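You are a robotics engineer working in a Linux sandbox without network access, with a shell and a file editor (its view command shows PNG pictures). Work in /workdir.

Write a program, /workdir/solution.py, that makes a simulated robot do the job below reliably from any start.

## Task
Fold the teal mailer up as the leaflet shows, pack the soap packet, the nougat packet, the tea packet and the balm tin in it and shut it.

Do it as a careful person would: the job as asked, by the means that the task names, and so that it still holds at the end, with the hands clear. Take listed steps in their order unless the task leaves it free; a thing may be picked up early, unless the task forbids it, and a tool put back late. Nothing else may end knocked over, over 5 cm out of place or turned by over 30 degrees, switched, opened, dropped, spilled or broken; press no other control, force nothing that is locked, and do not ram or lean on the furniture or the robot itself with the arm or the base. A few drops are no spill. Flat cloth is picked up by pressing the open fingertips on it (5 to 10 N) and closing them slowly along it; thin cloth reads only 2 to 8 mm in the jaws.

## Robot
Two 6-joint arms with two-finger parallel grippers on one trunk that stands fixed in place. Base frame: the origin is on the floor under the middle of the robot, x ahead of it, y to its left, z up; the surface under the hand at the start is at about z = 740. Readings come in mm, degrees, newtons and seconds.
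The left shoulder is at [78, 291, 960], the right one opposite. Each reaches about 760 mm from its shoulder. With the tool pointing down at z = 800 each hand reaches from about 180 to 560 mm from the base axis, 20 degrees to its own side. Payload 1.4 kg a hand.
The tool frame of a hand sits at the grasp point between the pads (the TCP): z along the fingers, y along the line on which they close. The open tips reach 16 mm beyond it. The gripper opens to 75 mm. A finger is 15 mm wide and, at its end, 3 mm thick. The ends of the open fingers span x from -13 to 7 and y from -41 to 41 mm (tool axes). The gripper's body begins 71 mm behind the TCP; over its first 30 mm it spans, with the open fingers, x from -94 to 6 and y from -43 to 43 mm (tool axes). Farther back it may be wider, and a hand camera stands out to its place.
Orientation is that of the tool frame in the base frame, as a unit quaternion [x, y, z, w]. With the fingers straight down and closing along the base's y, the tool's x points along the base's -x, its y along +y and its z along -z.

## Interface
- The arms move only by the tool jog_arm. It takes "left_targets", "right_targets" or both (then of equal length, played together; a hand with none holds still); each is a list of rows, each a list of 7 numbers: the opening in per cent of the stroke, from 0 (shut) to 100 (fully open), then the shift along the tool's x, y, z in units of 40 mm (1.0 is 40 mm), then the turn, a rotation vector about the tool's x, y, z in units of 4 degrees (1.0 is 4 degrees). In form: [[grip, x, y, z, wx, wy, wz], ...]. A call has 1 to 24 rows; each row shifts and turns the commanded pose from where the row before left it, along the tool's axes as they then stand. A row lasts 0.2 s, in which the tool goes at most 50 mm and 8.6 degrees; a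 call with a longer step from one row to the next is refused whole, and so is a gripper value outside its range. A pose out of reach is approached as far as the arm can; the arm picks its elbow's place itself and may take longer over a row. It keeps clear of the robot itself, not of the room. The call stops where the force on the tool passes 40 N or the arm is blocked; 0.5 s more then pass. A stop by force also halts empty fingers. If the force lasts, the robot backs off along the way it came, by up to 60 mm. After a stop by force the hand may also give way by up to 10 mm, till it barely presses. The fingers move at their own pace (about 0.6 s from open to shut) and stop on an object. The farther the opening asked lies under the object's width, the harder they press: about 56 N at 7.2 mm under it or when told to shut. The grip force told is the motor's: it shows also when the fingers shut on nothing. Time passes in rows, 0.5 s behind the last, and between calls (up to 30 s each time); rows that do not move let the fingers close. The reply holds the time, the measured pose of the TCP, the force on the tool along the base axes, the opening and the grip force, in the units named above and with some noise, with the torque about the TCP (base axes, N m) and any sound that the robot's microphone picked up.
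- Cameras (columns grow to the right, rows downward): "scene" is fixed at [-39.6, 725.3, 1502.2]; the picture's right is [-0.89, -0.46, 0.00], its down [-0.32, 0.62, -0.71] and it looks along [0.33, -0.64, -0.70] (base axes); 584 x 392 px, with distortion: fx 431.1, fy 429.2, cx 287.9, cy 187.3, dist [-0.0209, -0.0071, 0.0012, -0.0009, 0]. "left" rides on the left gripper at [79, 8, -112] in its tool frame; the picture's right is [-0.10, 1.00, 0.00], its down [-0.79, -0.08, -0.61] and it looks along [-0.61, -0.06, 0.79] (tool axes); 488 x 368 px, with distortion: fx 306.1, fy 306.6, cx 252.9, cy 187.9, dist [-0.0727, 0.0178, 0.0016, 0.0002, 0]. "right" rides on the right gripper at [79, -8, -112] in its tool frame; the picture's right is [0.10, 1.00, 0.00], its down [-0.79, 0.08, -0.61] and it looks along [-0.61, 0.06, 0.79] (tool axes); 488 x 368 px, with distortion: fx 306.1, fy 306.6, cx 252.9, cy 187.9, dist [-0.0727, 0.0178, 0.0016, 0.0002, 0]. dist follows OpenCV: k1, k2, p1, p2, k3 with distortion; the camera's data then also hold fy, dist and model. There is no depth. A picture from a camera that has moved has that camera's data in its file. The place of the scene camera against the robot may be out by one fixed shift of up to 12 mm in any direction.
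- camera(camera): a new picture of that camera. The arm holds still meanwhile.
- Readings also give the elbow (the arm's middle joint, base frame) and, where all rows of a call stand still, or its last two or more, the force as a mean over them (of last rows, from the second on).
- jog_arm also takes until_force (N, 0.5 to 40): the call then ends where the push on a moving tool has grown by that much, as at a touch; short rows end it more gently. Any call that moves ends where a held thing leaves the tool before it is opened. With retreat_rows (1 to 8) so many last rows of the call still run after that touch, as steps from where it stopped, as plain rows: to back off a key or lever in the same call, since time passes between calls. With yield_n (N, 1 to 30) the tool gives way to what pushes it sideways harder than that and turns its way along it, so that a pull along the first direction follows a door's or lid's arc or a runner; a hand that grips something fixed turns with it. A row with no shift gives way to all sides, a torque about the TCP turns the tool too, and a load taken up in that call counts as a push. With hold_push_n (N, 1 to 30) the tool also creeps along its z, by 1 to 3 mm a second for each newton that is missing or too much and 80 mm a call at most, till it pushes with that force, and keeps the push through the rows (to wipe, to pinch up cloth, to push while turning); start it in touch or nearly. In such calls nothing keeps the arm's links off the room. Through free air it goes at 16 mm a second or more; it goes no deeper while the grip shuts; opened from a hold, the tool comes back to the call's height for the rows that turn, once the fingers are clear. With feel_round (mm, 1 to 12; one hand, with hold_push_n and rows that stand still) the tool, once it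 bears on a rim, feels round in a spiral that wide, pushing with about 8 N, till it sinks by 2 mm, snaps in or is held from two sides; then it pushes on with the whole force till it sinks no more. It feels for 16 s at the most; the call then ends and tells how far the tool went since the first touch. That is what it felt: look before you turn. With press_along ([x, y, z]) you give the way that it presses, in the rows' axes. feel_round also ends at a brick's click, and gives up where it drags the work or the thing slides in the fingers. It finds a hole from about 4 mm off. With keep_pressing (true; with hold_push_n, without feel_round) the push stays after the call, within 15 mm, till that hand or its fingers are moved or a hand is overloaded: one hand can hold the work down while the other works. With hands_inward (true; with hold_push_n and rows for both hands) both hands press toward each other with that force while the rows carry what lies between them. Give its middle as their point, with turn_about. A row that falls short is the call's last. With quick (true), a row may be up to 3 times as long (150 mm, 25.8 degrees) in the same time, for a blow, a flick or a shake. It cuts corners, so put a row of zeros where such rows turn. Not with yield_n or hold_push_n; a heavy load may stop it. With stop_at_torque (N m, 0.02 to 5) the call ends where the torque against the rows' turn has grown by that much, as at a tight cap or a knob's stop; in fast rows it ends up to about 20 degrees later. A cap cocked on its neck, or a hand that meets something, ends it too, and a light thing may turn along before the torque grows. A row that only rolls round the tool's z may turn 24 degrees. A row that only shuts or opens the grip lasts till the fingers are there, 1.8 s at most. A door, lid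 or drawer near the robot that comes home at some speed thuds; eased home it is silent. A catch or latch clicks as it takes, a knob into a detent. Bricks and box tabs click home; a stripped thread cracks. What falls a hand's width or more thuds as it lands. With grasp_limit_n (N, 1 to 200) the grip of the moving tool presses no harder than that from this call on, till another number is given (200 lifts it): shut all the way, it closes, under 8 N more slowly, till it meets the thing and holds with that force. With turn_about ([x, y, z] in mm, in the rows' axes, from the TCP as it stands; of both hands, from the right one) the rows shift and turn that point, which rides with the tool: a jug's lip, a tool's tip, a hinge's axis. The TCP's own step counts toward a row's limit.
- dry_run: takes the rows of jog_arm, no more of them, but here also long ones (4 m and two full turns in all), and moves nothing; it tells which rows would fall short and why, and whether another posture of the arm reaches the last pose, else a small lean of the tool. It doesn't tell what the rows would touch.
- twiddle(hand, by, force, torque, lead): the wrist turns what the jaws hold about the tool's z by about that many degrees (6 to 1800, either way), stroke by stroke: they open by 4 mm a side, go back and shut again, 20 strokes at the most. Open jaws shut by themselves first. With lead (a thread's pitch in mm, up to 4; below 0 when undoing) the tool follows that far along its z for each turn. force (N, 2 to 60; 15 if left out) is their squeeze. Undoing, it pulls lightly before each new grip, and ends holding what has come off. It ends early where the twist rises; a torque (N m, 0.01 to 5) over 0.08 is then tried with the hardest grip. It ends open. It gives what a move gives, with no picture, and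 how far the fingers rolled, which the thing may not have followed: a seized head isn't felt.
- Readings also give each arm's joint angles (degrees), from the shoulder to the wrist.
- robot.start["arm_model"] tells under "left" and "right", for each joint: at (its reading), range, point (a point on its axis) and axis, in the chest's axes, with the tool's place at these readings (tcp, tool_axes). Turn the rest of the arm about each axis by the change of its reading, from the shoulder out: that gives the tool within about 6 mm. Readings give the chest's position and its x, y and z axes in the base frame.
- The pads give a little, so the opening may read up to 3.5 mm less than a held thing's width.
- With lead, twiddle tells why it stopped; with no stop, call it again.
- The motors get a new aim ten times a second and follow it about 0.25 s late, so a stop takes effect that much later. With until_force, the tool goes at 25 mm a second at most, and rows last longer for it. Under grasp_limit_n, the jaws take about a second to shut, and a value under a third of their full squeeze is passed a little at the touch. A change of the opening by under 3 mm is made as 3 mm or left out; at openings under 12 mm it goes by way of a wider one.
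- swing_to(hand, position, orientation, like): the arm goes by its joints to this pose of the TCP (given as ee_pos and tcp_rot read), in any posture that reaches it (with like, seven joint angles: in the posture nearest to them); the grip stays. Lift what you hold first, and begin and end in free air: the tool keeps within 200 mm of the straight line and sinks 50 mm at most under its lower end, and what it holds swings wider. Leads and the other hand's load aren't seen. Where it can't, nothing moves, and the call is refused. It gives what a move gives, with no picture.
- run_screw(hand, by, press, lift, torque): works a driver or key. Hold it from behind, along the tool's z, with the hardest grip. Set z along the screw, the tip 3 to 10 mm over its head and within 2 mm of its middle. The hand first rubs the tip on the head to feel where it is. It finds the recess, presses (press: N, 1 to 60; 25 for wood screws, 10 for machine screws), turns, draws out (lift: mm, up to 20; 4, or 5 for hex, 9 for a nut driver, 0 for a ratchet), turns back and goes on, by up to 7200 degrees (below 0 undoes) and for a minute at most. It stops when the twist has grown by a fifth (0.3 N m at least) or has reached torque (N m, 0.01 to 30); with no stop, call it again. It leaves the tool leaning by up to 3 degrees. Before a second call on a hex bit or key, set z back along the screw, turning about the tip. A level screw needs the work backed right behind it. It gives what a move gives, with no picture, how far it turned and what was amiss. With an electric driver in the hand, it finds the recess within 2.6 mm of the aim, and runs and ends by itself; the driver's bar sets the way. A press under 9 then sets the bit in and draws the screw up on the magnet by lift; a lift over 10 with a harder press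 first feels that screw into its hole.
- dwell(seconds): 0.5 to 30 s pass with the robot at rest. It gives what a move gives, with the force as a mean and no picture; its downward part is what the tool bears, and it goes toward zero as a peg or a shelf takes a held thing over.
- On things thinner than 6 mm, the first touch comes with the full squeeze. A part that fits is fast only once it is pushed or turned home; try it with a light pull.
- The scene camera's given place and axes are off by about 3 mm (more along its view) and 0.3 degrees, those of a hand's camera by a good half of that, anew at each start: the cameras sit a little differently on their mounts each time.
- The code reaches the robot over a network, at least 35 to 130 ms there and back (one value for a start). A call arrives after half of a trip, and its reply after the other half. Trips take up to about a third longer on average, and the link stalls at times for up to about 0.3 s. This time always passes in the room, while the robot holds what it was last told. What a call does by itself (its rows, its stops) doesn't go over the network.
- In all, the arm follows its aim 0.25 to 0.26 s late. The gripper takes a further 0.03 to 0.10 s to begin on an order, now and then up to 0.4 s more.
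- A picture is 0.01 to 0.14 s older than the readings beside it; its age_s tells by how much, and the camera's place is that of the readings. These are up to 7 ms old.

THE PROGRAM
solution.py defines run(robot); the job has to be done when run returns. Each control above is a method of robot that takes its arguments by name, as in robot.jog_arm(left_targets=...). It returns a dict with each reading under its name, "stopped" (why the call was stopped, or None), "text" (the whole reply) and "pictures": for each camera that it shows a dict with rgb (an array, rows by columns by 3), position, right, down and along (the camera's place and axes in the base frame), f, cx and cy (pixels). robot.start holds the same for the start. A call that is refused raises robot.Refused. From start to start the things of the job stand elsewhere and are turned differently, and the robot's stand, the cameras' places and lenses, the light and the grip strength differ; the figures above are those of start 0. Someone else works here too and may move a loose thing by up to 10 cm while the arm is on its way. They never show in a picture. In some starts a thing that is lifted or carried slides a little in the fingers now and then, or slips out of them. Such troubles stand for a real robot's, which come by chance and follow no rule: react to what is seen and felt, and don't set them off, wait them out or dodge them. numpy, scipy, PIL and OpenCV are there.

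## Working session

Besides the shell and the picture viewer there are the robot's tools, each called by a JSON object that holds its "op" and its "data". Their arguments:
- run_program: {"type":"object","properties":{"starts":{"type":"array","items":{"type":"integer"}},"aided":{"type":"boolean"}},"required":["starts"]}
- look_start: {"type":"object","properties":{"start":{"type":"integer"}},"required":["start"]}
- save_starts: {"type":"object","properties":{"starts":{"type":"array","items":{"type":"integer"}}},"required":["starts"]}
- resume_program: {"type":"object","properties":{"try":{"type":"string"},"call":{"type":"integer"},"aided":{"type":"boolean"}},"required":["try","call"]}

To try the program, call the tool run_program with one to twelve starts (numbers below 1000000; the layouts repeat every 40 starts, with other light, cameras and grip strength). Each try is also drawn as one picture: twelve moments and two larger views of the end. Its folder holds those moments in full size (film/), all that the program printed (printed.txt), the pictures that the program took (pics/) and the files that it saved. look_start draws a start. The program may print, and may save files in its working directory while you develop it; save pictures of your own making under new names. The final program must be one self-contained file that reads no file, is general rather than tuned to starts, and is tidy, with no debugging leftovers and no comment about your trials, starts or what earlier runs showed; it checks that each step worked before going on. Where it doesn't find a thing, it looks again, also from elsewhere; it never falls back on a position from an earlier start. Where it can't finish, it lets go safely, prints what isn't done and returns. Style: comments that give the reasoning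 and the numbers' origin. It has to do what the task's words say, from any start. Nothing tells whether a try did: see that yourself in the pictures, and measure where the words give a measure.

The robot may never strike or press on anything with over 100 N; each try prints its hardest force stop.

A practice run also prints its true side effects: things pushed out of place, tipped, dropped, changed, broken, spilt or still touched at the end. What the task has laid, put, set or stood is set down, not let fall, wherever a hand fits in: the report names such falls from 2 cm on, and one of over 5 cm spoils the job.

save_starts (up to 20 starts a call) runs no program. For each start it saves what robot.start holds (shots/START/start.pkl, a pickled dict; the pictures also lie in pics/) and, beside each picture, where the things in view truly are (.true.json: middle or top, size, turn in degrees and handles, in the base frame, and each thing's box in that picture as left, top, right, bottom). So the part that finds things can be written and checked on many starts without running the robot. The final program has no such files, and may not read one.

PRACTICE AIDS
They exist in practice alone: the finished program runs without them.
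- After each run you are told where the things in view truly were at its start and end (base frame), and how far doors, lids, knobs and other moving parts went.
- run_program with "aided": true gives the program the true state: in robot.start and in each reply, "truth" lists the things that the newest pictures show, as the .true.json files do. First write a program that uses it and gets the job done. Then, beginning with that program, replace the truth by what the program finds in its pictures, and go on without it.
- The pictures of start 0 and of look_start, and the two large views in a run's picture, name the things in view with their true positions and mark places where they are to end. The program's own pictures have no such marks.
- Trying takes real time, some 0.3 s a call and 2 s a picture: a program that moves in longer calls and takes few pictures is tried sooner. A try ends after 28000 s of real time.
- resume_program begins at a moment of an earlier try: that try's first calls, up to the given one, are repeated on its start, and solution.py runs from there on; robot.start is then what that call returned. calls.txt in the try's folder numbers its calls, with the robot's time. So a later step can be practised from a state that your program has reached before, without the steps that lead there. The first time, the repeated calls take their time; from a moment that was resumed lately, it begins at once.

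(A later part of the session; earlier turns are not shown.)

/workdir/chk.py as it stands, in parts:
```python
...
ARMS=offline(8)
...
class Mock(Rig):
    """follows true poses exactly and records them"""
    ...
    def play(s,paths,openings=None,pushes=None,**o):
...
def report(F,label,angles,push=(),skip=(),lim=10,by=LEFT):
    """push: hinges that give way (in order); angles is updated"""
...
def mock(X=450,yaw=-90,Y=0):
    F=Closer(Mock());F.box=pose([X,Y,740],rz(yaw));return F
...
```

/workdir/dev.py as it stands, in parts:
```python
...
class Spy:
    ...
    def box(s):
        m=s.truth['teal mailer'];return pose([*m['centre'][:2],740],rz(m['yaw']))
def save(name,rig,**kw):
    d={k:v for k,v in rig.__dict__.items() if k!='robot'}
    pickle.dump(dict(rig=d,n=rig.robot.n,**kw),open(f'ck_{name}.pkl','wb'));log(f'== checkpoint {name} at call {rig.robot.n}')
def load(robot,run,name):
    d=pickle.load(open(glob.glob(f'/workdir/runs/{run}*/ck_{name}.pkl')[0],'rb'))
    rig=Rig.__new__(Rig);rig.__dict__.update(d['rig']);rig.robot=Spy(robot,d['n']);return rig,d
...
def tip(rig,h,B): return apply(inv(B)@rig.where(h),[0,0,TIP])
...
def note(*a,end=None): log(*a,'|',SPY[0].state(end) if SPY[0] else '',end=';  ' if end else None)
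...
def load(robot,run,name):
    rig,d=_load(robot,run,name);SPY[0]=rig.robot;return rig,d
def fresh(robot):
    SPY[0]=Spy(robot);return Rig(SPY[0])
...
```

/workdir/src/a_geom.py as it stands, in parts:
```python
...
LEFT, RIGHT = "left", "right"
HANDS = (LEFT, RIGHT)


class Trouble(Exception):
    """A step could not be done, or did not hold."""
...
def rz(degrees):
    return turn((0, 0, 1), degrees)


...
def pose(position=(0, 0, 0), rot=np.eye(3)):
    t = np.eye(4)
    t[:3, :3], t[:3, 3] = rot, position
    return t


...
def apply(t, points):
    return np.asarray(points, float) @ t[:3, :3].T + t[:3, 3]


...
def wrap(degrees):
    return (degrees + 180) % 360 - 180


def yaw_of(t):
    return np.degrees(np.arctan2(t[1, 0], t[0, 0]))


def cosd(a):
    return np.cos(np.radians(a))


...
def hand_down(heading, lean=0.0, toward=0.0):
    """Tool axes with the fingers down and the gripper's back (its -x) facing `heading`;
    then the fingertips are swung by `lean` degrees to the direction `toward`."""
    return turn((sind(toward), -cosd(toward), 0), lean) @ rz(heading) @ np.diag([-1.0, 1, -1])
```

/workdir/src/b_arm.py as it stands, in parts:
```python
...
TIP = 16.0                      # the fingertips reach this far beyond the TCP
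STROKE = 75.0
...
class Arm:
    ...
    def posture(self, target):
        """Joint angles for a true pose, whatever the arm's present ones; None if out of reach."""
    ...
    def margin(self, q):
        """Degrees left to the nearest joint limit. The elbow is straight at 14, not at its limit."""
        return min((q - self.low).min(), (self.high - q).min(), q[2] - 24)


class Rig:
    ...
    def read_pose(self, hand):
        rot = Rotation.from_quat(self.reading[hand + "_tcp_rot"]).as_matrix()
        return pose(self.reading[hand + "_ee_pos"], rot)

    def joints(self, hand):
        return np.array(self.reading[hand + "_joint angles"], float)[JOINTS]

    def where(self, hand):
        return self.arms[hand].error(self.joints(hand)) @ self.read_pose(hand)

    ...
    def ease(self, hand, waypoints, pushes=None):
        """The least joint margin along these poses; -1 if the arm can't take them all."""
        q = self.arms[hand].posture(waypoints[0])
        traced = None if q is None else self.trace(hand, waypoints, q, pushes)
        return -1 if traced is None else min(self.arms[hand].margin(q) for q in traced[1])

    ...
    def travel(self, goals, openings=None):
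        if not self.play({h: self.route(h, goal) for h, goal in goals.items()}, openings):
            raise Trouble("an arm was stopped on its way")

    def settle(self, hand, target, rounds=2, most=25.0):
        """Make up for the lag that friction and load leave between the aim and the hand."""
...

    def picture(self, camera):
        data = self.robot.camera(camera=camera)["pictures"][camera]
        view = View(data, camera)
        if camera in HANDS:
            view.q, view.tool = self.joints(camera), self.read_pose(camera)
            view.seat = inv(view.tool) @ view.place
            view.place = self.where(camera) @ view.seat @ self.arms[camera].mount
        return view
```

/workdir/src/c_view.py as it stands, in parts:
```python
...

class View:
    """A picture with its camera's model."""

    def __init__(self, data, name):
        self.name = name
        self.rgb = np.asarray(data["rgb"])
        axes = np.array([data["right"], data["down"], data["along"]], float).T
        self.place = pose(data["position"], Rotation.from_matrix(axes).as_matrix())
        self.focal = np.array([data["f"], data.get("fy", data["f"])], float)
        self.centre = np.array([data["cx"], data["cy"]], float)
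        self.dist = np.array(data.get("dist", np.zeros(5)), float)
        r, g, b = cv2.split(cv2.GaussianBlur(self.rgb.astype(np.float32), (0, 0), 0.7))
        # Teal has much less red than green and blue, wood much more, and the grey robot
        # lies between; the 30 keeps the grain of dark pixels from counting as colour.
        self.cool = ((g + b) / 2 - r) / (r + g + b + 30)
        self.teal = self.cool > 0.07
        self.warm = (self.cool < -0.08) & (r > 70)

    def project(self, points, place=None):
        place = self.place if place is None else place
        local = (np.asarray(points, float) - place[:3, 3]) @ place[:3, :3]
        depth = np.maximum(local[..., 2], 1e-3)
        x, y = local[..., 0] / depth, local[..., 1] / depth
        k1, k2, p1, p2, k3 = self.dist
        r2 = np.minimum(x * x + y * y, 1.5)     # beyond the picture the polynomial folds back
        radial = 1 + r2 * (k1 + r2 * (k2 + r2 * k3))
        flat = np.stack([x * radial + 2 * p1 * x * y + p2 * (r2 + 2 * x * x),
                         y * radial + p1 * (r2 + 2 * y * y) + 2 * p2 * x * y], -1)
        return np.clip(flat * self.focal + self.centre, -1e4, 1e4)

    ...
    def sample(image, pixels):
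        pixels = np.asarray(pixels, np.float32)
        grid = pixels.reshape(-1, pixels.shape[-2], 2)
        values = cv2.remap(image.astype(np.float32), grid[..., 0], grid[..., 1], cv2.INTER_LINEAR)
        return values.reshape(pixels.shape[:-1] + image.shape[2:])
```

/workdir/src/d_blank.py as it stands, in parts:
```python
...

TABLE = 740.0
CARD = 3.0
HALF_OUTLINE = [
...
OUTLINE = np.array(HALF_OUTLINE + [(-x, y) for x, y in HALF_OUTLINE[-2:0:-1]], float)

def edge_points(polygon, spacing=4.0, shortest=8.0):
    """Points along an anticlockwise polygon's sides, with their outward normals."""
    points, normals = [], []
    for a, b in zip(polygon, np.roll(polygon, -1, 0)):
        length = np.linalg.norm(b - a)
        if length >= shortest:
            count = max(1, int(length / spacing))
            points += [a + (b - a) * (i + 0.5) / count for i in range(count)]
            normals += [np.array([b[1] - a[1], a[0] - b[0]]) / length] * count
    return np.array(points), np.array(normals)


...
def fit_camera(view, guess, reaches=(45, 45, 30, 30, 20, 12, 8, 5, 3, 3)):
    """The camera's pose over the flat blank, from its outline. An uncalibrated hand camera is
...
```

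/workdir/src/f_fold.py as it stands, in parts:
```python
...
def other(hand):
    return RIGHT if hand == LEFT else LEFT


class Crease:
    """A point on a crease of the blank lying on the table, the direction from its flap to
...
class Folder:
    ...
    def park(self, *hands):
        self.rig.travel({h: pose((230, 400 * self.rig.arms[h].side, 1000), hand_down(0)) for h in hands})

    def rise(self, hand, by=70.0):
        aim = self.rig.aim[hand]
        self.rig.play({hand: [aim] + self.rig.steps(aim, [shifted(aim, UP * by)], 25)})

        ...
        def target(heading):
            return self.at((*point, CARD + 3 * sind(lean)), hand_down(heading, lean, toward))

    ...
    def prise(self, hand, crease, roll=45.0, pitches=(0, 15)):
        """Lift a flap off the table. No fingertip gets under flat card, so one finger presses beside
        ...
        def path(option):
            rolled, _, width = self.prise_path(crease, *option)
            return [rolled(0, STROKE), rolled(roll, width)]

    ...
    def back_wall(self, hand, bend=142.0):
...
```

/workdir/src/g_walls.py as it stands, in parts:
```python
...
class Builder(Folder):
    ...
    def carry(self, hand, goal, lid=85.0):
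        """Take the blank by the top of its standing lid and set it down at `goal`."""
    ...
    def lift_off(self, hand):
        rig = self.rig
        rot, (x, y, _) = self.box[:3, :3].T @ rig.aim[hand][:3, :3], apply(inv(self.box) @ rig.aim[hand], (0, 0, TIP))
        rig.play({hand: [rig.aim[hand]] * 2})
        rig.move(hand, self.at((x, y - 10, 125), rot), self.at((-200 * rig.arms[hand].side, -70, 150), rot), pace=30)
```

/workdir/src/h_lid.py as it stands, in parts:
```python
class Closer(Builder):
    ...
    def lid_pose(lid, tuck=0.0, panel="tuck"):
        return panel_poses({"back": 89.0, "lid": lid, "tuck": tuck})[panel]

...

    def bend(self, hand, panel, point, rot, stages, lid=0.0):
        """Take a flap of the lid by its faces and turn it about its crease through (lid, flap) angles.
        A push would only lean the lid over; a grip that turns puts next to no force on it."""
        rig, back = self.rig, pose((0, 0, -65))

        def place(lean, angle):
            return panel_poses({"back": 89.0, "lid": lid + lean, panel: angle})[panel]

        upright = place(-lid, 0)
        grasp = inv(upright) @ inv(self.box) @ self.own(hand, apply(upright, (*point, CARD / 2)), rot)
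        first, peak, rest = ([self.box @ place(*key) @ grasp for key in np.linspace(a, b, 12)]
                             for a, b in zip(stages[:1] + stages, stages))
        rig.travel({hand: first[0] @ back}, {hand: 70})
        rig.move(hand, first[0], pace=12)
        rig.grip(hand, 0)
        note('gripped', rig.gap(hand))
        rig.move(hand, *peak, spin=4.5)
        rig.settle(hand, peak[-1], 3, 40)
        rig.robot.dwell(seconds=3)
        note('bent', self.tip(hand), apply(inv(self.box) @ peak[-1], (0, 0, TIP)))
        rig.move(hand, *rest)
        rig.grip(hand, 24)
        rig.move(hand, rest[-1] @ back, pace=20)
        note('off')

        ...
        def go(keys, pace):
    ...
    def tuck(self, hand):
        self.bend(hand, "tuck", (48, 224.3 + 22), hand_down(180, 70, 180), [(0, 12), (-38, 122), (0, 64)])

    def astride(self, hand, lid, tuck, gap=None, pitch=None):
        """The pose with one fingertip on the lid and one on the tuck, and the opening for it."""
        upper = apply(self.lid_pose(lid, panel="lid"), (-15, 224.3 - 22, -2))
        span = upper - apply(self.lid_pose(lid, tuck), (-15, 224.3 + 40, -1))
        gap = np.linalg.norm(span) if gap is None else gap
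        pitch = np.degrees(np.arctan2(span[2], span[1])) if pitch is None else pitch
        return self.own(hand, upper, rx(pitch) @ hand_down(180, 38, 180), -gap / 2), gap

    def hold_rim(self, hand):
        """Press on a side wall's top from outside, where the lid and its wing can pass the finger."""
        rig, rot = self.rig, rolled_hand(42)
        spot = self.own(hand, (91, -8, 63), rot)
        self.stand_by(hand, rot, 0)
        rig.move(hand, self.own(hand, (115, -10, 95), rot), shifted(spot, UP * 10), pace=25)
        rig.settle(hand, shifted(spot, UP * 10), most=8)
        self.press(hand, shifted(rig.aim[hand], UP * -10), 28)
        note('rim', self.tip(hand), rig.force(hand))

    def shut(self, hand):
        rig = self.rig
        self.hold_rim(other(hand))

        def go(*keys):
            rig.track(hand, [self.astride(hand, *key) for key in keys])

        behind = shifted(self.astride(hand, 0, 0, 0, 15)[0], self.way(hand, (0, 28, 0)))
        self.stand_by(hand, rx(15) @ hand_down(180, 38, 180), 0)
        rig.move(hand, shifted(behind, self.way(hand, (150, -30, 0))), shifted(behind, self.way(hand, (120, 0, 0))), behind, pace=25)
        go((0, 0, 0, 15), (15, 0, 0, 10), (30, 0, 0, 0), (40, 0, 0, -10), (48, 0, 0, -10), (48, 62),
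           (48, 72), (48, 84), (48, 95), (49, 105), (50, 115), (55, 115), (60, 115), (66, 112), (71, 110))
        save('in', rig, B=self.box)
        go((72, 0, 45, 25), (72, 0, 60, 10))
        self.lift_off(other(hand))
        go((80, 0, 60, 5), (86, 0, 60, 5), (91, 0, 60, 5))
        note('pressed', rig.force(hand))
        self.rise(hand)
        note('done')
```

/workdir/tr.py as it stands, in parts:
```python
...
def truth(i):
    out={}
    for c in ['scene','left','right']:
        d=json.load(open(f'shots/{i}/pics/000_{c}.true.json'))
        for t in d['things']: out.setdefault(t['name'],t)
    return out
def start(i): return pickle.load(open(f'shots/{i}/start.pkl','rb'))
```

```bash
cd /workdir && python - <<'E'
s=open('src/h_lid.py').read()
s=s.replace("[(0, 12), (-38, 122), (0, 64)]","[(0, 12), (-9, 94), (0, 56)], hold=20")
s=s.replace("def bend(self, hand, panel, point, rot, stages, lid=0.0):","def bend(self, hand, panel, point, rot, stages, lid=0.0, hold=0.5):")
s=s.replace("""        rig.settle(hand, peak[-1], 3, 40)
        rig.robot.dwell(seconds=3)
""","""        rig.robot.dwell(seconds=hold)
""")
i=s.index('    def astride(');j=s.index('    def hold_rim(')
s=s[:i]+'''    def astride(self, hand, lid, tuck, gap=None, pitch=None):
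        """The pose with one fingertip on the lid and one on the tuck, and the opening for it.
        The farther out the tuck is pushed, the less the lid gives way; but that finger
        has to stay above the front wall."""
        upper = apply(self.lid_pose(lid, panel="lid"), (-15, 224.3 - 22, -2))
        reach = min(41.0, 109.7 * cosd(lid) - 7)
        span = upper - apply(self.lid_pose(lid, tuck), (-15, 224.3 + reach, -1))
        gap = np.linalg.norm(span) if gap is None else gap
        pitch = np.degrees(np.arctan2(span[2], span[1])) if pitch is None else pitch
        return self.own(hand, upper, rx(pitch) @ hand_down(180, 38, 180), -gap / 2), gap

'''+s[j:]
i=s.index("        go((0, 0, 0, 15)")
s=s[:i]+'''        go((0, 0, 0, 15), (15, 0, 0, 10), (30, 0, 0, 0), (40, 0, 0, -10), (48, 0, 0, -10),
           (48, 60), (48, 72), (48, 84), (48, 95), (49, 105), (50, 115), (56, 115), (62, 114), (68, 112), (73, 110),
           (78, 106))
        save('in', rig, B=self.box)
        self.lift_off(other(hand))
        rows = [self.astride(hand, lid, 0, 45, 6)[0] for lid in np.r_[78:92:2, 91, 91]]
        rig.play({hand: rows}, {hand: 45}, {hand: [(*self.way(hand, (0, -1, -force)), 22 * rig.arms[hand].side)
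                                                   for force in (3, 4, 5, 6, 8, 10)]})
        note('pressed', rig.force(hand), self.tip(hand, 22 * rig.arms[hand].side))
        self.rise(hand)
        note('done')
'''
open('src/h_lid.py','w').write(s)
E
cat > t9.py <<'E'
from chk import *
import sys
def cfg1(X,Y,yaw):
    F=mock(X,yaw,Y);h=LEFT if abs(wrap(yaw))<90 else RIGHT;out=''
    for name,f in (('F',lambda:(F.prise(other(h),Crease(-40 if h==LEFT else 40,-56.4,90,58.2)),F.park(other(h)))),('T',lambda:F.prise(h,Crease(0,224.3,-90,51.5))),('B',lambda:F.back_wall(h)),('C',lambda:(F.park(*HANDS),F.carry(h,pose([425,0,740],rz(-90)))))):
        try: f()
        except Trouble as e: out+=name
    return out or '.'
for yaw in (-30,-15,0,15):
    print('yaw',yaw)
    for X in (290,320,350,380,410,440,470):
        print(X,*['%4s'%cfg1(X,Y,yaw) for Y in (-160,-120,-80,-40,0,40)])
E
time python t9.py
```

```text
yaw -30
290   FB   FB   FB   FB   FB   FB
320   FB   FB   FB   FB   FB   FB
350   FB   FB   FB   FB   FB   FB
380   FB   FB   FB   FB   FB   FB
410   FB   FB   FB   FB   FB   FB
440   TB   FB   FB   FB   FB   FB
470   TB  FTB  FTB  FTB   FB   FB
yaw -15
290   FB   FB   FB   FB   FB   FB
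320   FB   FB   FB   FB   FB   FB
350    F    F    F    F   FB   FB
380    F    F    F   FB   FB   FB
410   FB   FB   FB   FB   FB   FB
440   TB    B    B   FB   FB   FB
470   TB   TB   FB   FB   FB   FB
yaw 0
290   FT   FT   FT  FTB   FB   FB
320   FT   FT   FT   FT   FT    F
350    T    T    T    T   FT   FT
380    F    F    F    F    F    F
410    T    .    .    .    .    F
440    T    .    .    .    F    F
470   TB    T    .    .    F   FB
yaw 15
290 FTBC FTBC  FTB  FTB  FTB  FTB
320 FTBC  FTB  FTB  FTB  FTB  FTB
350  TBC  FTB  FTB  FTB  FTB  FTB
380  TBC    T    T   TB   TB   TB
410  TBC   TB    T    T    T    T
440  TBC   TB    B    .    .    .
470  TBC   TB    B    B    B   FB
real	2m4.731s
user	2m2.242s
sys	0m0.199s
```

```bash
cd /workdir && cat > t9.py <<'E'
from chk import *
def why(F,f):
    try: f();return 'ok'
    except Trouble as e: return str(e)[:130]
for X,Y,yaw in ((320,-80,0),(350,-80,0),(380,-80,0),(380,-80,-15),(380,-80,15),(320,-80,-15),(410,-80,-15),(320,-80,15)):
    print(X,Y,yaw);h=LEFT
    F=mock(X,yaw,Y);print('  F',why(F,lambda:F.prise(other(h),Crease(-40,-56.4,90,58.2))))
    F=mock(X,yaw,Y);print('  T',why(F,lambda:F.prise(h,Crease(0,224.3,-90,51.5))))
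    F=mock(X,yaw,Y);print('  B',why(F,lambda:F.back_wall(h)))
E
time python t9.py; grep -h "prise(" runs/03[0-6]*/solution.py runs/051*/solution.py | sort -u | cut -c1-200
```

```text
320 -80 0
  F the right arm can't reach the mailer there
  T left cant reach row 7/11 [320.  168.8 741.4] [ 25.7  21.2 135.9   7.   94.3  25.5]
  B ok
350 -80 0
  F ok
  T left cant reach row 10/11 [350.  168.8 741.4] [ 23.3  25.3 129.    9.6  93.7  23.1]
  B ok
380 -80 0
  F right cant reach row 9/11 [ 340.  -164.6  741.4] [ 24.8  24.2 130.9   9.   94.   24.6]
  T ok
  B ok
380 -80 -15
  F right cant reach row 7/11 [ 319.5 -151.4  741.4] [ 29.3  22.5 133.6  10.2  98.7  43.7]
  T ok
  B ok
380 -80 15
  F ok
  T left cant reach row 7/11 [315.6 160.4 741.4] [ 28.1  21.3 135.6   9.1  98.4  42.5]
  B ok
320 -80 -15
  F the right arm can't reach the mailer there
  T ok
  B right cant reach row 9/12 [ 311.7 -110.9  745.4] [  7.9  37.9 146.1 -33.3  41.6  35.7]
410 -80 -15
  F right cant reach row 10/11 [ 349.5 -151.4  741.4] [ 26.7  26.4 126.8  12.5  98.1  41.1]
  T ok
  B the left arm can't reach where it has to go
320 -80 15
  F the right arm can't reach the mailer there
  T the left arm can't reach the mailer there
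  B left cant reach row 10/11 [256.7 219.3 819.9] [-17.8  10.9 147.2  23.9  39.9  -5.6]
    F.prise(LEFT,Crease(-163,-10,0,55.8),45,(22,));shot(rig,LEFT);F.stand_by(LEFT,hand_down(90),75);note('')
    F.prise(LEFT,Crease(-55,-56.4,90,58.2));F.pin(RIGHT);F.front_wall(LEFT)
    F.prise(LEFT,Crease(-55,-56.4,90,58.2));F.stand_by(LEFT,hand_down(180),75);F.pin(RIGHT);F.front_wall(LEFT)
    F.prise(LEFT,Crease(-55,-56.4,90,58.2));F.stand_by(LEFT,hand_down(180),75);F.pin(RIGHT);save('pinned',rig,B=F.box)
    F.prise(LEFT,Crease(0,224.3,-90,51.5),35);cheat(F);save('prised',rig,B=F.box)
    F.prise(RIGHT,Crease(30,-56.4,90,58.2));F.park(RIGHT)
real	0m5.160s
user	0m4.947s
sys	0m0.178s
```

```bash
cd /workdir && python - <<'E'
import json,glob,collections
S=collections.defaultdict(set)
for s in range(20):
  for f in glob.glob(f'shots/{s}/pics/*.true.json'):
    d=json.load(open(f));L=d if isinstance(d,list) else d.get('things',d)
    for t in L:
        if 'mailer ' not in t['name'] or 'inside' in t['name']: S[t['name']].add(tuple(t.get('size',[])))
print(dict(S))
E
python - <<'E'
s=open('/workdir/src/c_view.py').read()
s=s.replace('''class View:
''','''# A map of the table: a cell every 4 mm, rows along the robot's x, columns along its y.
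CELL = 4.0
GROUND = np.stack(np.meshgrid(np.arange(0, 900, CELL), np.arange(-760, 760, CELL), [TABLE], indexing="ij"), -1)[:, :, 0]


class View:
''')
s+='''
    def from_above(self, image):
        """An image of this camera laid on the table's map; 0 where it shows nothing of it."""
        ahead = (GROUND - self.place[:3, 3]) @ self.place[:3, 2] > 0
        values = self.sample(image, self.project(GROUND))
        return values * ahead.reshape(ahead.shape + (1,) * (image.ndim - 2))
'''
open('/workdir/src/c_view.py','w').write(s)
s=open('/workdir/src/d_blank.py').read()
s=s.replace("TABLE = 740.0\n","")
s=s.replace('''def edge_points(''','''def search_blank(views):
    """The pose at which the blank's outline best covers teal and leaves wood outside,
    and the share of the blank that is seen there."""
    evidence = np.clip(sum(v.from_above(v.teal * 1.0 - v.warm) for v in views), -1, 1).astype(np.float32)
    half, best = 78, (-np.inf,)
    padded = np.pad(evidence, half)
    for yaw in range(0, 360, 3):
        shape = np.zeros((2 * half + 1,) * 2, np.float32)
        corners = (OUTLINE @ rz(yaw)[:2, :2].T)[:, ::-1] / CELL + half
        cv2.fillPoly(shape, [np.round(corners).astype(np.int32)], 1)
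        ring = cv2.dilate(shape, np.ones((11, 11))) - shape
        _, score, _, (column, row) = cv2.minMaxLoc(cv2.matchTemplate(padded, shape - 0.6 * ring, cv2.TM_CCORR))
        if score > best[0]:
            best = score, pose(GROUND[row, column], rz(yaw)), score / (shape + 0.6 * ring).sum()
    return best[1:]


def edge_points(''')
open('/workdir/src/d_blank.py','w').write(s)
s=open('/workdir/src/a_geom.py').read()
s=s.replace('HANDS = (LEFT, RIGHT)\n','HANDS = (LEFT, RIGHT)\nTABLE = 740.0\n')
open('/workdir/src/a_geom.py','w').write(s)
E
cat > t10.py <<'E'
from dev import *
tp=np.load('truepose.npy')
for s in range(20):
    st=pickle.load(open(f'shots/{s}/start.pkl','rb'));o=[]
    for c in ('scene','left','right'):
        B,sc=search_blank([View(st['pictures'][c],c)])
        o.append('%5.2f %4.0f %4.0f %4.0f'%(sc,*(B[:2,3]-tp[s,:2]),wrap(yaw_of(B)-np.degrees(tp[s,2]))))
    print(s,' | '.join(o),np.round(st['pictures']['scene']['position']))
E
time python t10.py
```

```text
{'teal mailer': {(196.0, 113.0, 3.0)}, 'soap packet': {(58.0, 40.0, 22.0)}, 'teal mailer inside': {(152.0, 86.0)}, 'nougat packet': {(72.0, 30.0, 20.0)}, 'tea packet': {(60.0, 44.0, 22.0)}, 'balm tin': {(45.0, 45.0, 22.0)}}
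0  0.71  -12   -4   -1 |  0.68    4  -32    5 |  0.68   20   16   -1 [ -40.  725. 1502.]
1  0.92    5   -1   -1 |  0.21   21  -17    5 |  0.64   -3  -13   -4 [ 340.  606. 1592.]
2  0.76    3  -14   -0 |  0.69   15  -10    3 |  0.56   -5  -14   -3 [ 326.  565. 1636.]
3  0.89   -6    2   -0 |  0.77   18   -2   -3 |  0.57   -2   10   -3 [  91.  835. 1356.]
4  0.63   -2   -7    1 |  0.73    6  -11    1 |  0.59   22    5   -5 [ 170.  631. 1492.]
5  0.75   -3    3    1 |  0.70   25    3   -2 |  0.70  -15   19    4 [ 139.  700. 1478.]
6  0.89   -6   -6   -1 |  0.60   10  -22    2 |  0.63    2    2    2 [ 268.  744. 1328.]
7  0.92    3    9    0 |  0.35  -17    1   -3 |  0.70    7   41    0 [ 354.  625. 1623.]
8  0.80   16   -1    1 |  0.70  -12    3   -2 |  0.72  -24    3    1 [ 115.  645. 1403.]
9  0.87   19   17   -1 |  0.82   -5   -3   -1 |  0.71   19    1   -1 [  -60. -1001.  1583.]
10  0.66   -3   -1   -1 |  0.65    5   -9   -1 |  0.29   -7    7   -1 [   14. -1529.  1820.]
11  0.65   -4   -7    1 |  0.68   -0  -27   -5 |  0.65    8    9   -5 [-944.  905. 2126.]
12  0.90   -3    5   -2 |  0.11  421   93  175 |  0.34   21  -19   -2 [ 133.  464. 1660.]
13  0.65   15   30    1 |  0.04  255  -26  -92 |  0.67    7    6    4 [ -768. -1378.  2133.]
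14  0.82   -1   11   -0 |  0.65   -9  -17   -3 |  0.74   -1   15    3 [ 276. -661. 1501.]
15  0.89    3  -11    1 |  0.65    3  -11    4 |  0.73   -1   -3    4 [  94. -747. 1414.]
16  0.75    2    9   -0 |  0.75   -2  -23   -3 |  0.69   14    9   -0 [ 124. -863. 1759.]
17  0.76  -10   -3    1 |  0.61  -10   -3    1 |  0.33   34    9   -5 [ 140.  654. 1325.]
18  0.93    2    1   -1 |  0.38  198   13 -175 |  0.58  -22    1    2 [ 164.  544. 1636.]
19  0.82    3   -3    1 |  0.61   -9    1    1 |  0.72   15   13    1 [ 185. -954. 1663.]
real	0m17.741s
user	0m16.191s
sys	0m0.423s
```

```bash
cd /workdir && cat > src/j_job.py <<'E'
# ------------------------------------------------------------------ the job

# Hand poses (x, y on the hand's own side, z, heading, lean, direction of the lean) that differ
# enough in every joint to tell the joints' offsets apart, each with the blank in view.
CALIBRATION = [(300, 120, 930, -30, -10, -30), (330, 0, 860, -100, 0, 0), (400, 60, 840, 20, 10, 0),
               (330, 60, 830, -70, 25, -90), (260, 0, 850, -40, 15, 90), (420, -40, 870, -50, 20, -40)]


class Job(Closer):

    def find_blank(self):
        rig = self.rig
        views = [View(data, name) for name, data in rig.reading["pictures"].items()]
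        for _ in range(4):
            if views:
                self.box, share = search_blank(views)
                note('blank', self.box[:2, 3], round(yaw_of(self.box)), round(share, 2))
                if share > 0.5:
                    return
            self.park(*HANDS)
            views = [rig.picture(name) for name in ("scene", *HANDS)]
        raise Trouble("the flat mailer isn't to be seen")

    def calibrate(self):
        """Learn where the hands truly are, with the flat blank as the target."""
        rig = self.rig
        for _ in range(3):
            self.find_blank()
            self.park(*HANDS)
            middle, sightings = apply(self.box, (0, 55, 0)), []
            for hand in HANDS:
                side = rig.arms[hand].side
                for x, y, z, heading, lean, toward in CALIBRATION:
                    spot = pose((x + np.clip(middle[0] - 388, -20, 50), y * side + 0.7 * middle[1], z),
                                hand_down(heading * side, lean, toward * side))
                    if rig.ease(hand, [spot]) > 0:
                        rig.travel({hand: spot}, {hand: STROKE})
                        view = rig.look(hand)
                        fit = fit_camera(view, inv(self.box) @ view.place)
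                        if fit:
                            sightings.append((view, *fit))
                        ALL.append(view)
                self.park(hand)
            counts = [sum(s[0].name == hand for s in sightings) for hand in HANDS]
            if min(counts) >= 4:
                self.box, misfit = calibrate(rig, sightings, self.box)
                note('calibrated', counts, round(misfit, 2), self.box[:2, 3], round(yaw_of(self.box), 1))
                if misfit < 1.5:
                    return
            note('again', counts)
        raise Trouble("the hand cameras' pictures of the mailer don't agree")

    def look_round(self):
        """Pictures of the whole table from above, the middle and both sides."""
        rig, views = self.rig, []
        for x, y, heading, lean in ((330, 190, 0, 0), (390, 260, 80, 0), (330, 420, 60, 0), (330, 400, -90, -20)):
            rig.travel({h: pose((x, y * rig.arms[h].side, 1060), hand_down(heading * rig.arms[h].side, lean, heading * rig.arms[h].side))
                        for h in HANDS}, {h: 0 for h in HANDS})
            views += [rig.look(h) for h in HANDS]
        return views
E
python - <<'E'
s=open('/workdir/src/b_arm.py').read()
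i=s.index('    def picture(self')
s=s[:i]+'''    def picture(self, camera):
        view = View(self.robot.camera(camera=camera)["pictures"][camera], camera)
        if camera in HANDS:
            view.q, view.tool = self.joints(camera), self.read_pose(camera)
            view.seat = inv(view.tool) @ view.place
            view.place = self.where(camera) @ view.seat @ self.arms[camera].mount
            view.hide(self.where(camera), self.gap(camera))
        return view

    def look(self, hand):
        """A hand's picture once the arm has come to rest, as a picture is older than the readings."""
        self.reading = self.robot.dwell(seconds=0.5)
        return self.picture(hand)
'''
open('/workdir/src/b_arm.py','w').write(s)
s=open('/workdir/src/c_view.py').read()
s=s.replace('''        self.warm = (self.cool < -0.08) & (r > 70)
''','''        self.warm = (self.cool < -0.08) & (r > 70)
        self.clear = np.ones(r.shape, np.uint8)

    def hide(self, tool, gap):
        """Mark what the camera's own gripper covers: two pyramids of fingers on the body."""
        parts = [[(x, side * (gap / 2 + y), z) for xs, ys, z in (((-8, 7), (0, 3), TIP), ((-94, 8), (0, 30), -62))
                  for x in xs for y in ys] for side in (-1, 1)]
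        parts.append([(x, y, z) for x in (-96, 10) for y in (-66, 66) for z in (-60, -90)])
        for corners in parts:
            hull = cv2.convexHull(self.project(apply(tool, corners)).astype(np.int32))
            cv2.fillConvexPoly(self.clear, hull, 0)
        self.clear = cv2.erode(self.clear, np.ones((9, 9)))
''')
open('/workdir/src/c_view.py','w').write(s)
s=open('/workdir/src/f_fold.py').read()
s=s.replace("""        self.rig.travel({h: pose((230, 400 * self.rig.arms[h].side, 1000), hand_down(0)) for h in hands})
""","""        \"\"\"Out of the other hand's way, with the camera on the middle of the table.\"\"\"
        sides = {h: self.rig.arms[h].side for h in hands}
        self.rig.travel({h: pose((300, 270 * s, 1050), hand_down(-62 * s, 12, -62 * s)) for h, s in sides.items()})
""")
open('/workdir/src/f_fold.py','w').write(s)
s=open('/workdir/dev.py').read()
s+='''ALL=[]
def keep(name,obj):
    import gzip;pickle.dump(obj,open(name+'.pkl','wb'))
'''
open('/workdir/dev.py','w').write(s)
E
cat > solution.py <<'E'
import sys; sys.path.insert(0,'/workdir')
from dev import *
import dev
@guarded
def run(robot):
    rig=fresh(robot);spy=rig.robot;F=Job(rig);truth=dict(spy.truth)
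    try:
        F.calibrate();V=F.look_round();F.park(*HANDS);V+=[rig.look(h) for h in HANDS]+[rig.picture('scene')];truth.update(spy.truth)
        save('cal',rig,B=F.box);keep('views',dict(V=V,B=F.box,truth=truth))
    finally: keep('calviews',ALL)
E
cat > t9.py <<'E'
from chk import *
F=Job(Mock());F.rig.look=lambda h:None;F.park(*HANDS);print(report(F,'park',{}) and '');F.look_round();report(F,'look',{});F.park(*HANDS);report(F,'p',{})
E
python t9.py
```

```text
park: n=10 m=3 arm=(362, 'g-', 'g+', 9)
Traceback (most recent call last):
  File "/workdir/t9.py", line 2, in <module>
    F=Job(Mock());F.rig.look=lambda h:None;F.park(*HANDS);print(report(F,'park',{}) and '');F.look_round();report(F,'look',{});F.park(*HANDS);report(F,'p',{})
                                                                                            ~~~~~~~~~~~~^^
  File "/workdir/src/j_job.py", line 57, in look_round
    rig.travel({h: pose((x, y * rig.arms[h].side, 1060), hand_down(heading * rig.arms[h].side, lean, heading * rig.arms[h].side))
    ~~~~~~~~~~^^^^^^^^^^^^^^^^^^^^^^^^^^^^^^^^^^^^^^^^^^^^^^^^^^^^^^^^^^^^^^^^^^^^^^^^^^^^^^^^^^^^^^^^^^^^^^^^^^^^^^^^^^^^^^^^^^^
  File "/workdir/src/b_arm.py", line 245, in travel
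    if not self.play({h: self.route(h, goal) for h, goal in goals.items()}, openings):
                         ~~~~~~~~~~^^^^^^^^^
  File "/workdir/src/b_arm.py", line 235, in route
    raise Trouble(f"the {hand} arm can't reach where it has to go")
dev.Trouble: the left arm can't reach where it has to go
```

```bash
cd /workdir && cat > t9.py <<'E'
from chk import *
arm=ARMS[LEFT]
def m(x,y,z,hd,ln,tw):
    T=pose((x,y,z),hand_down(hd,ln,tw));q=arm.posture(T);c=apply(T,(79,8,-112))
    return (None if q is None else round(arm.margin(q)),q,c)
for a in [(300,270,1050,-62,12,-62),(300,270,1050,-62,18,-40),(320,270,1050,-62,20,-35),(320,250,1030,-62,15,-40),(330,190,1060,0,0,0),(330,190,1040,0,12,0),(390,260,1020,80,10,0),(360,260,1020,80,12,20),(330,420,1020,60,12,40),(330,400,1000,-90,20,90),(330,430,1020,-70,20,70),(300,400,980,90,0,0),(250,400,980,0,0,0)]: print(a,*m(*a))
E
python t9.py
```

```text
(300, 270, 1050, -62, 12, -62) 3 [  8.7  -5.5  91.6  85.5  80.4 -52.7] [ 259.9  362.5 1143.1]
(300, 270, 1050, -62, 18, -40) 10 [  8.9 -13.   98.6  77.5  80.8 -51.9] [ 246.1  363.5 1134.8]
(320, 270, 1050, -62, 20, -35) 14 [  8.5 -11.2  97.6  74.1  81.2 -52.1] [ 261.9  363.2 1132.4]
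(320, 250, 1030, -62, 15, -40) 14 [ 13.7  -6.9  98.   74.1  83.4 -47.5] [ 269.6  340.6 1120. ]
(330, 190, 1060, 0, 0, 0) None None [ 251.  198. 1172.]
(330, 190, 1040, 0, 12, 0) 9 [21.5  4.  84.6 78.8 94.4 21.1] [ 229.4  198.  1133.1]
(390, 260, 1020, 80, 10, 0) 14 [-0.7  5.3 89.3 74.  89.9 79.4] [ 349.3  183.6 1126.5]
(360, 260, 1020, 80, 12, 20) 15 [ 1.8 -2.3 96.8 73.  94.4 81.3] [ 317.5  176.  1119.9]
(330, 420, 1020, 60, 12, 40) 15 [-27.1   2.6  90.9  73.4  92.7  32.6] [ 267.   341.7 1113.5]
(330, 400, 1000, -90, 20, 90) 14 [ -0.4  -0.8 105.5  74.  110.1 -90.4] [ 338.   435.9 1132.3]
(330, 430, 1020, -70, 20, 70) 18 [ -8.   -3.6 103.1  69.5 107.7 -79.5] [ 296.   467.3 1147.7]
(300, 400, 980, 90, 0, 0) 13 [-31.    1.3 102.1  75.3  90.   59. ] [ 292.  321. 1092.]
(250, 400, 980, 0, 0, 0) 13 [-23.2  -4.1 107.6  75.5  90.  -23.2] [ 171.  408. 1092.]
```

```bash
cd /workdir && python - <<'E'
s=open('/workdir/src/f_fold.py').read()
s=s.replace("pose((300, 270 * s, 1050), hand_down(-62 * s, 12, -62 * s))","pose((320, 260 * s, 1035), hand_down(-62 * s, 18, -38 * s))")
open('/workdir/src/f_fold.py','w').write(s)
s=open('/workdir/src/j_job.py').read()
i=s.index('        for x, y, heading, lean in ((330, 190')
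s=s[:i]+'''        sides = {h: rig.arms[h].side for h in HANDS}
        for x, y, z, heading, lean, toward in SURVEY:
            rig.travel({h: pose((x, y * s, z), hand_down(heading * s, lean, toward * s)) for h, s in sides.items()},
                       {h: 0 for h in HANDS})
            views += [rig.look(h) for h in HANDS]
        return views
'''
s=s.replace('''

class Job''','''# Poses from which each hand sees the middle of the table and its own side.
SURVEY = [(330, 230, 1030, 0, 12, 0), (370, 200, 1020, 80, 12, 20), (320, 400, 1000, 80, 8, 40)]


class Job''')
open('/workdir/src/j_job.py','w').write(s)
E
cat > t9.py <<'E'
from chk import *
F=Job(Mock());F.rig.look=lambda h:None;F.park(*HANDS);report(F,'park',{});F.look_round();report(F,'look',{});F.park(*HANDS);report(F,'p',{})
E
python t9.py
```

```text
park: n=10 m=8 arm=(343, 'g-', 'g+', 9)
look: n=30 m=12 arm=(166, 'cam', 'cam', 22)
p: n=22 m=15 arm=(355, 'back', 'back', 21)
```

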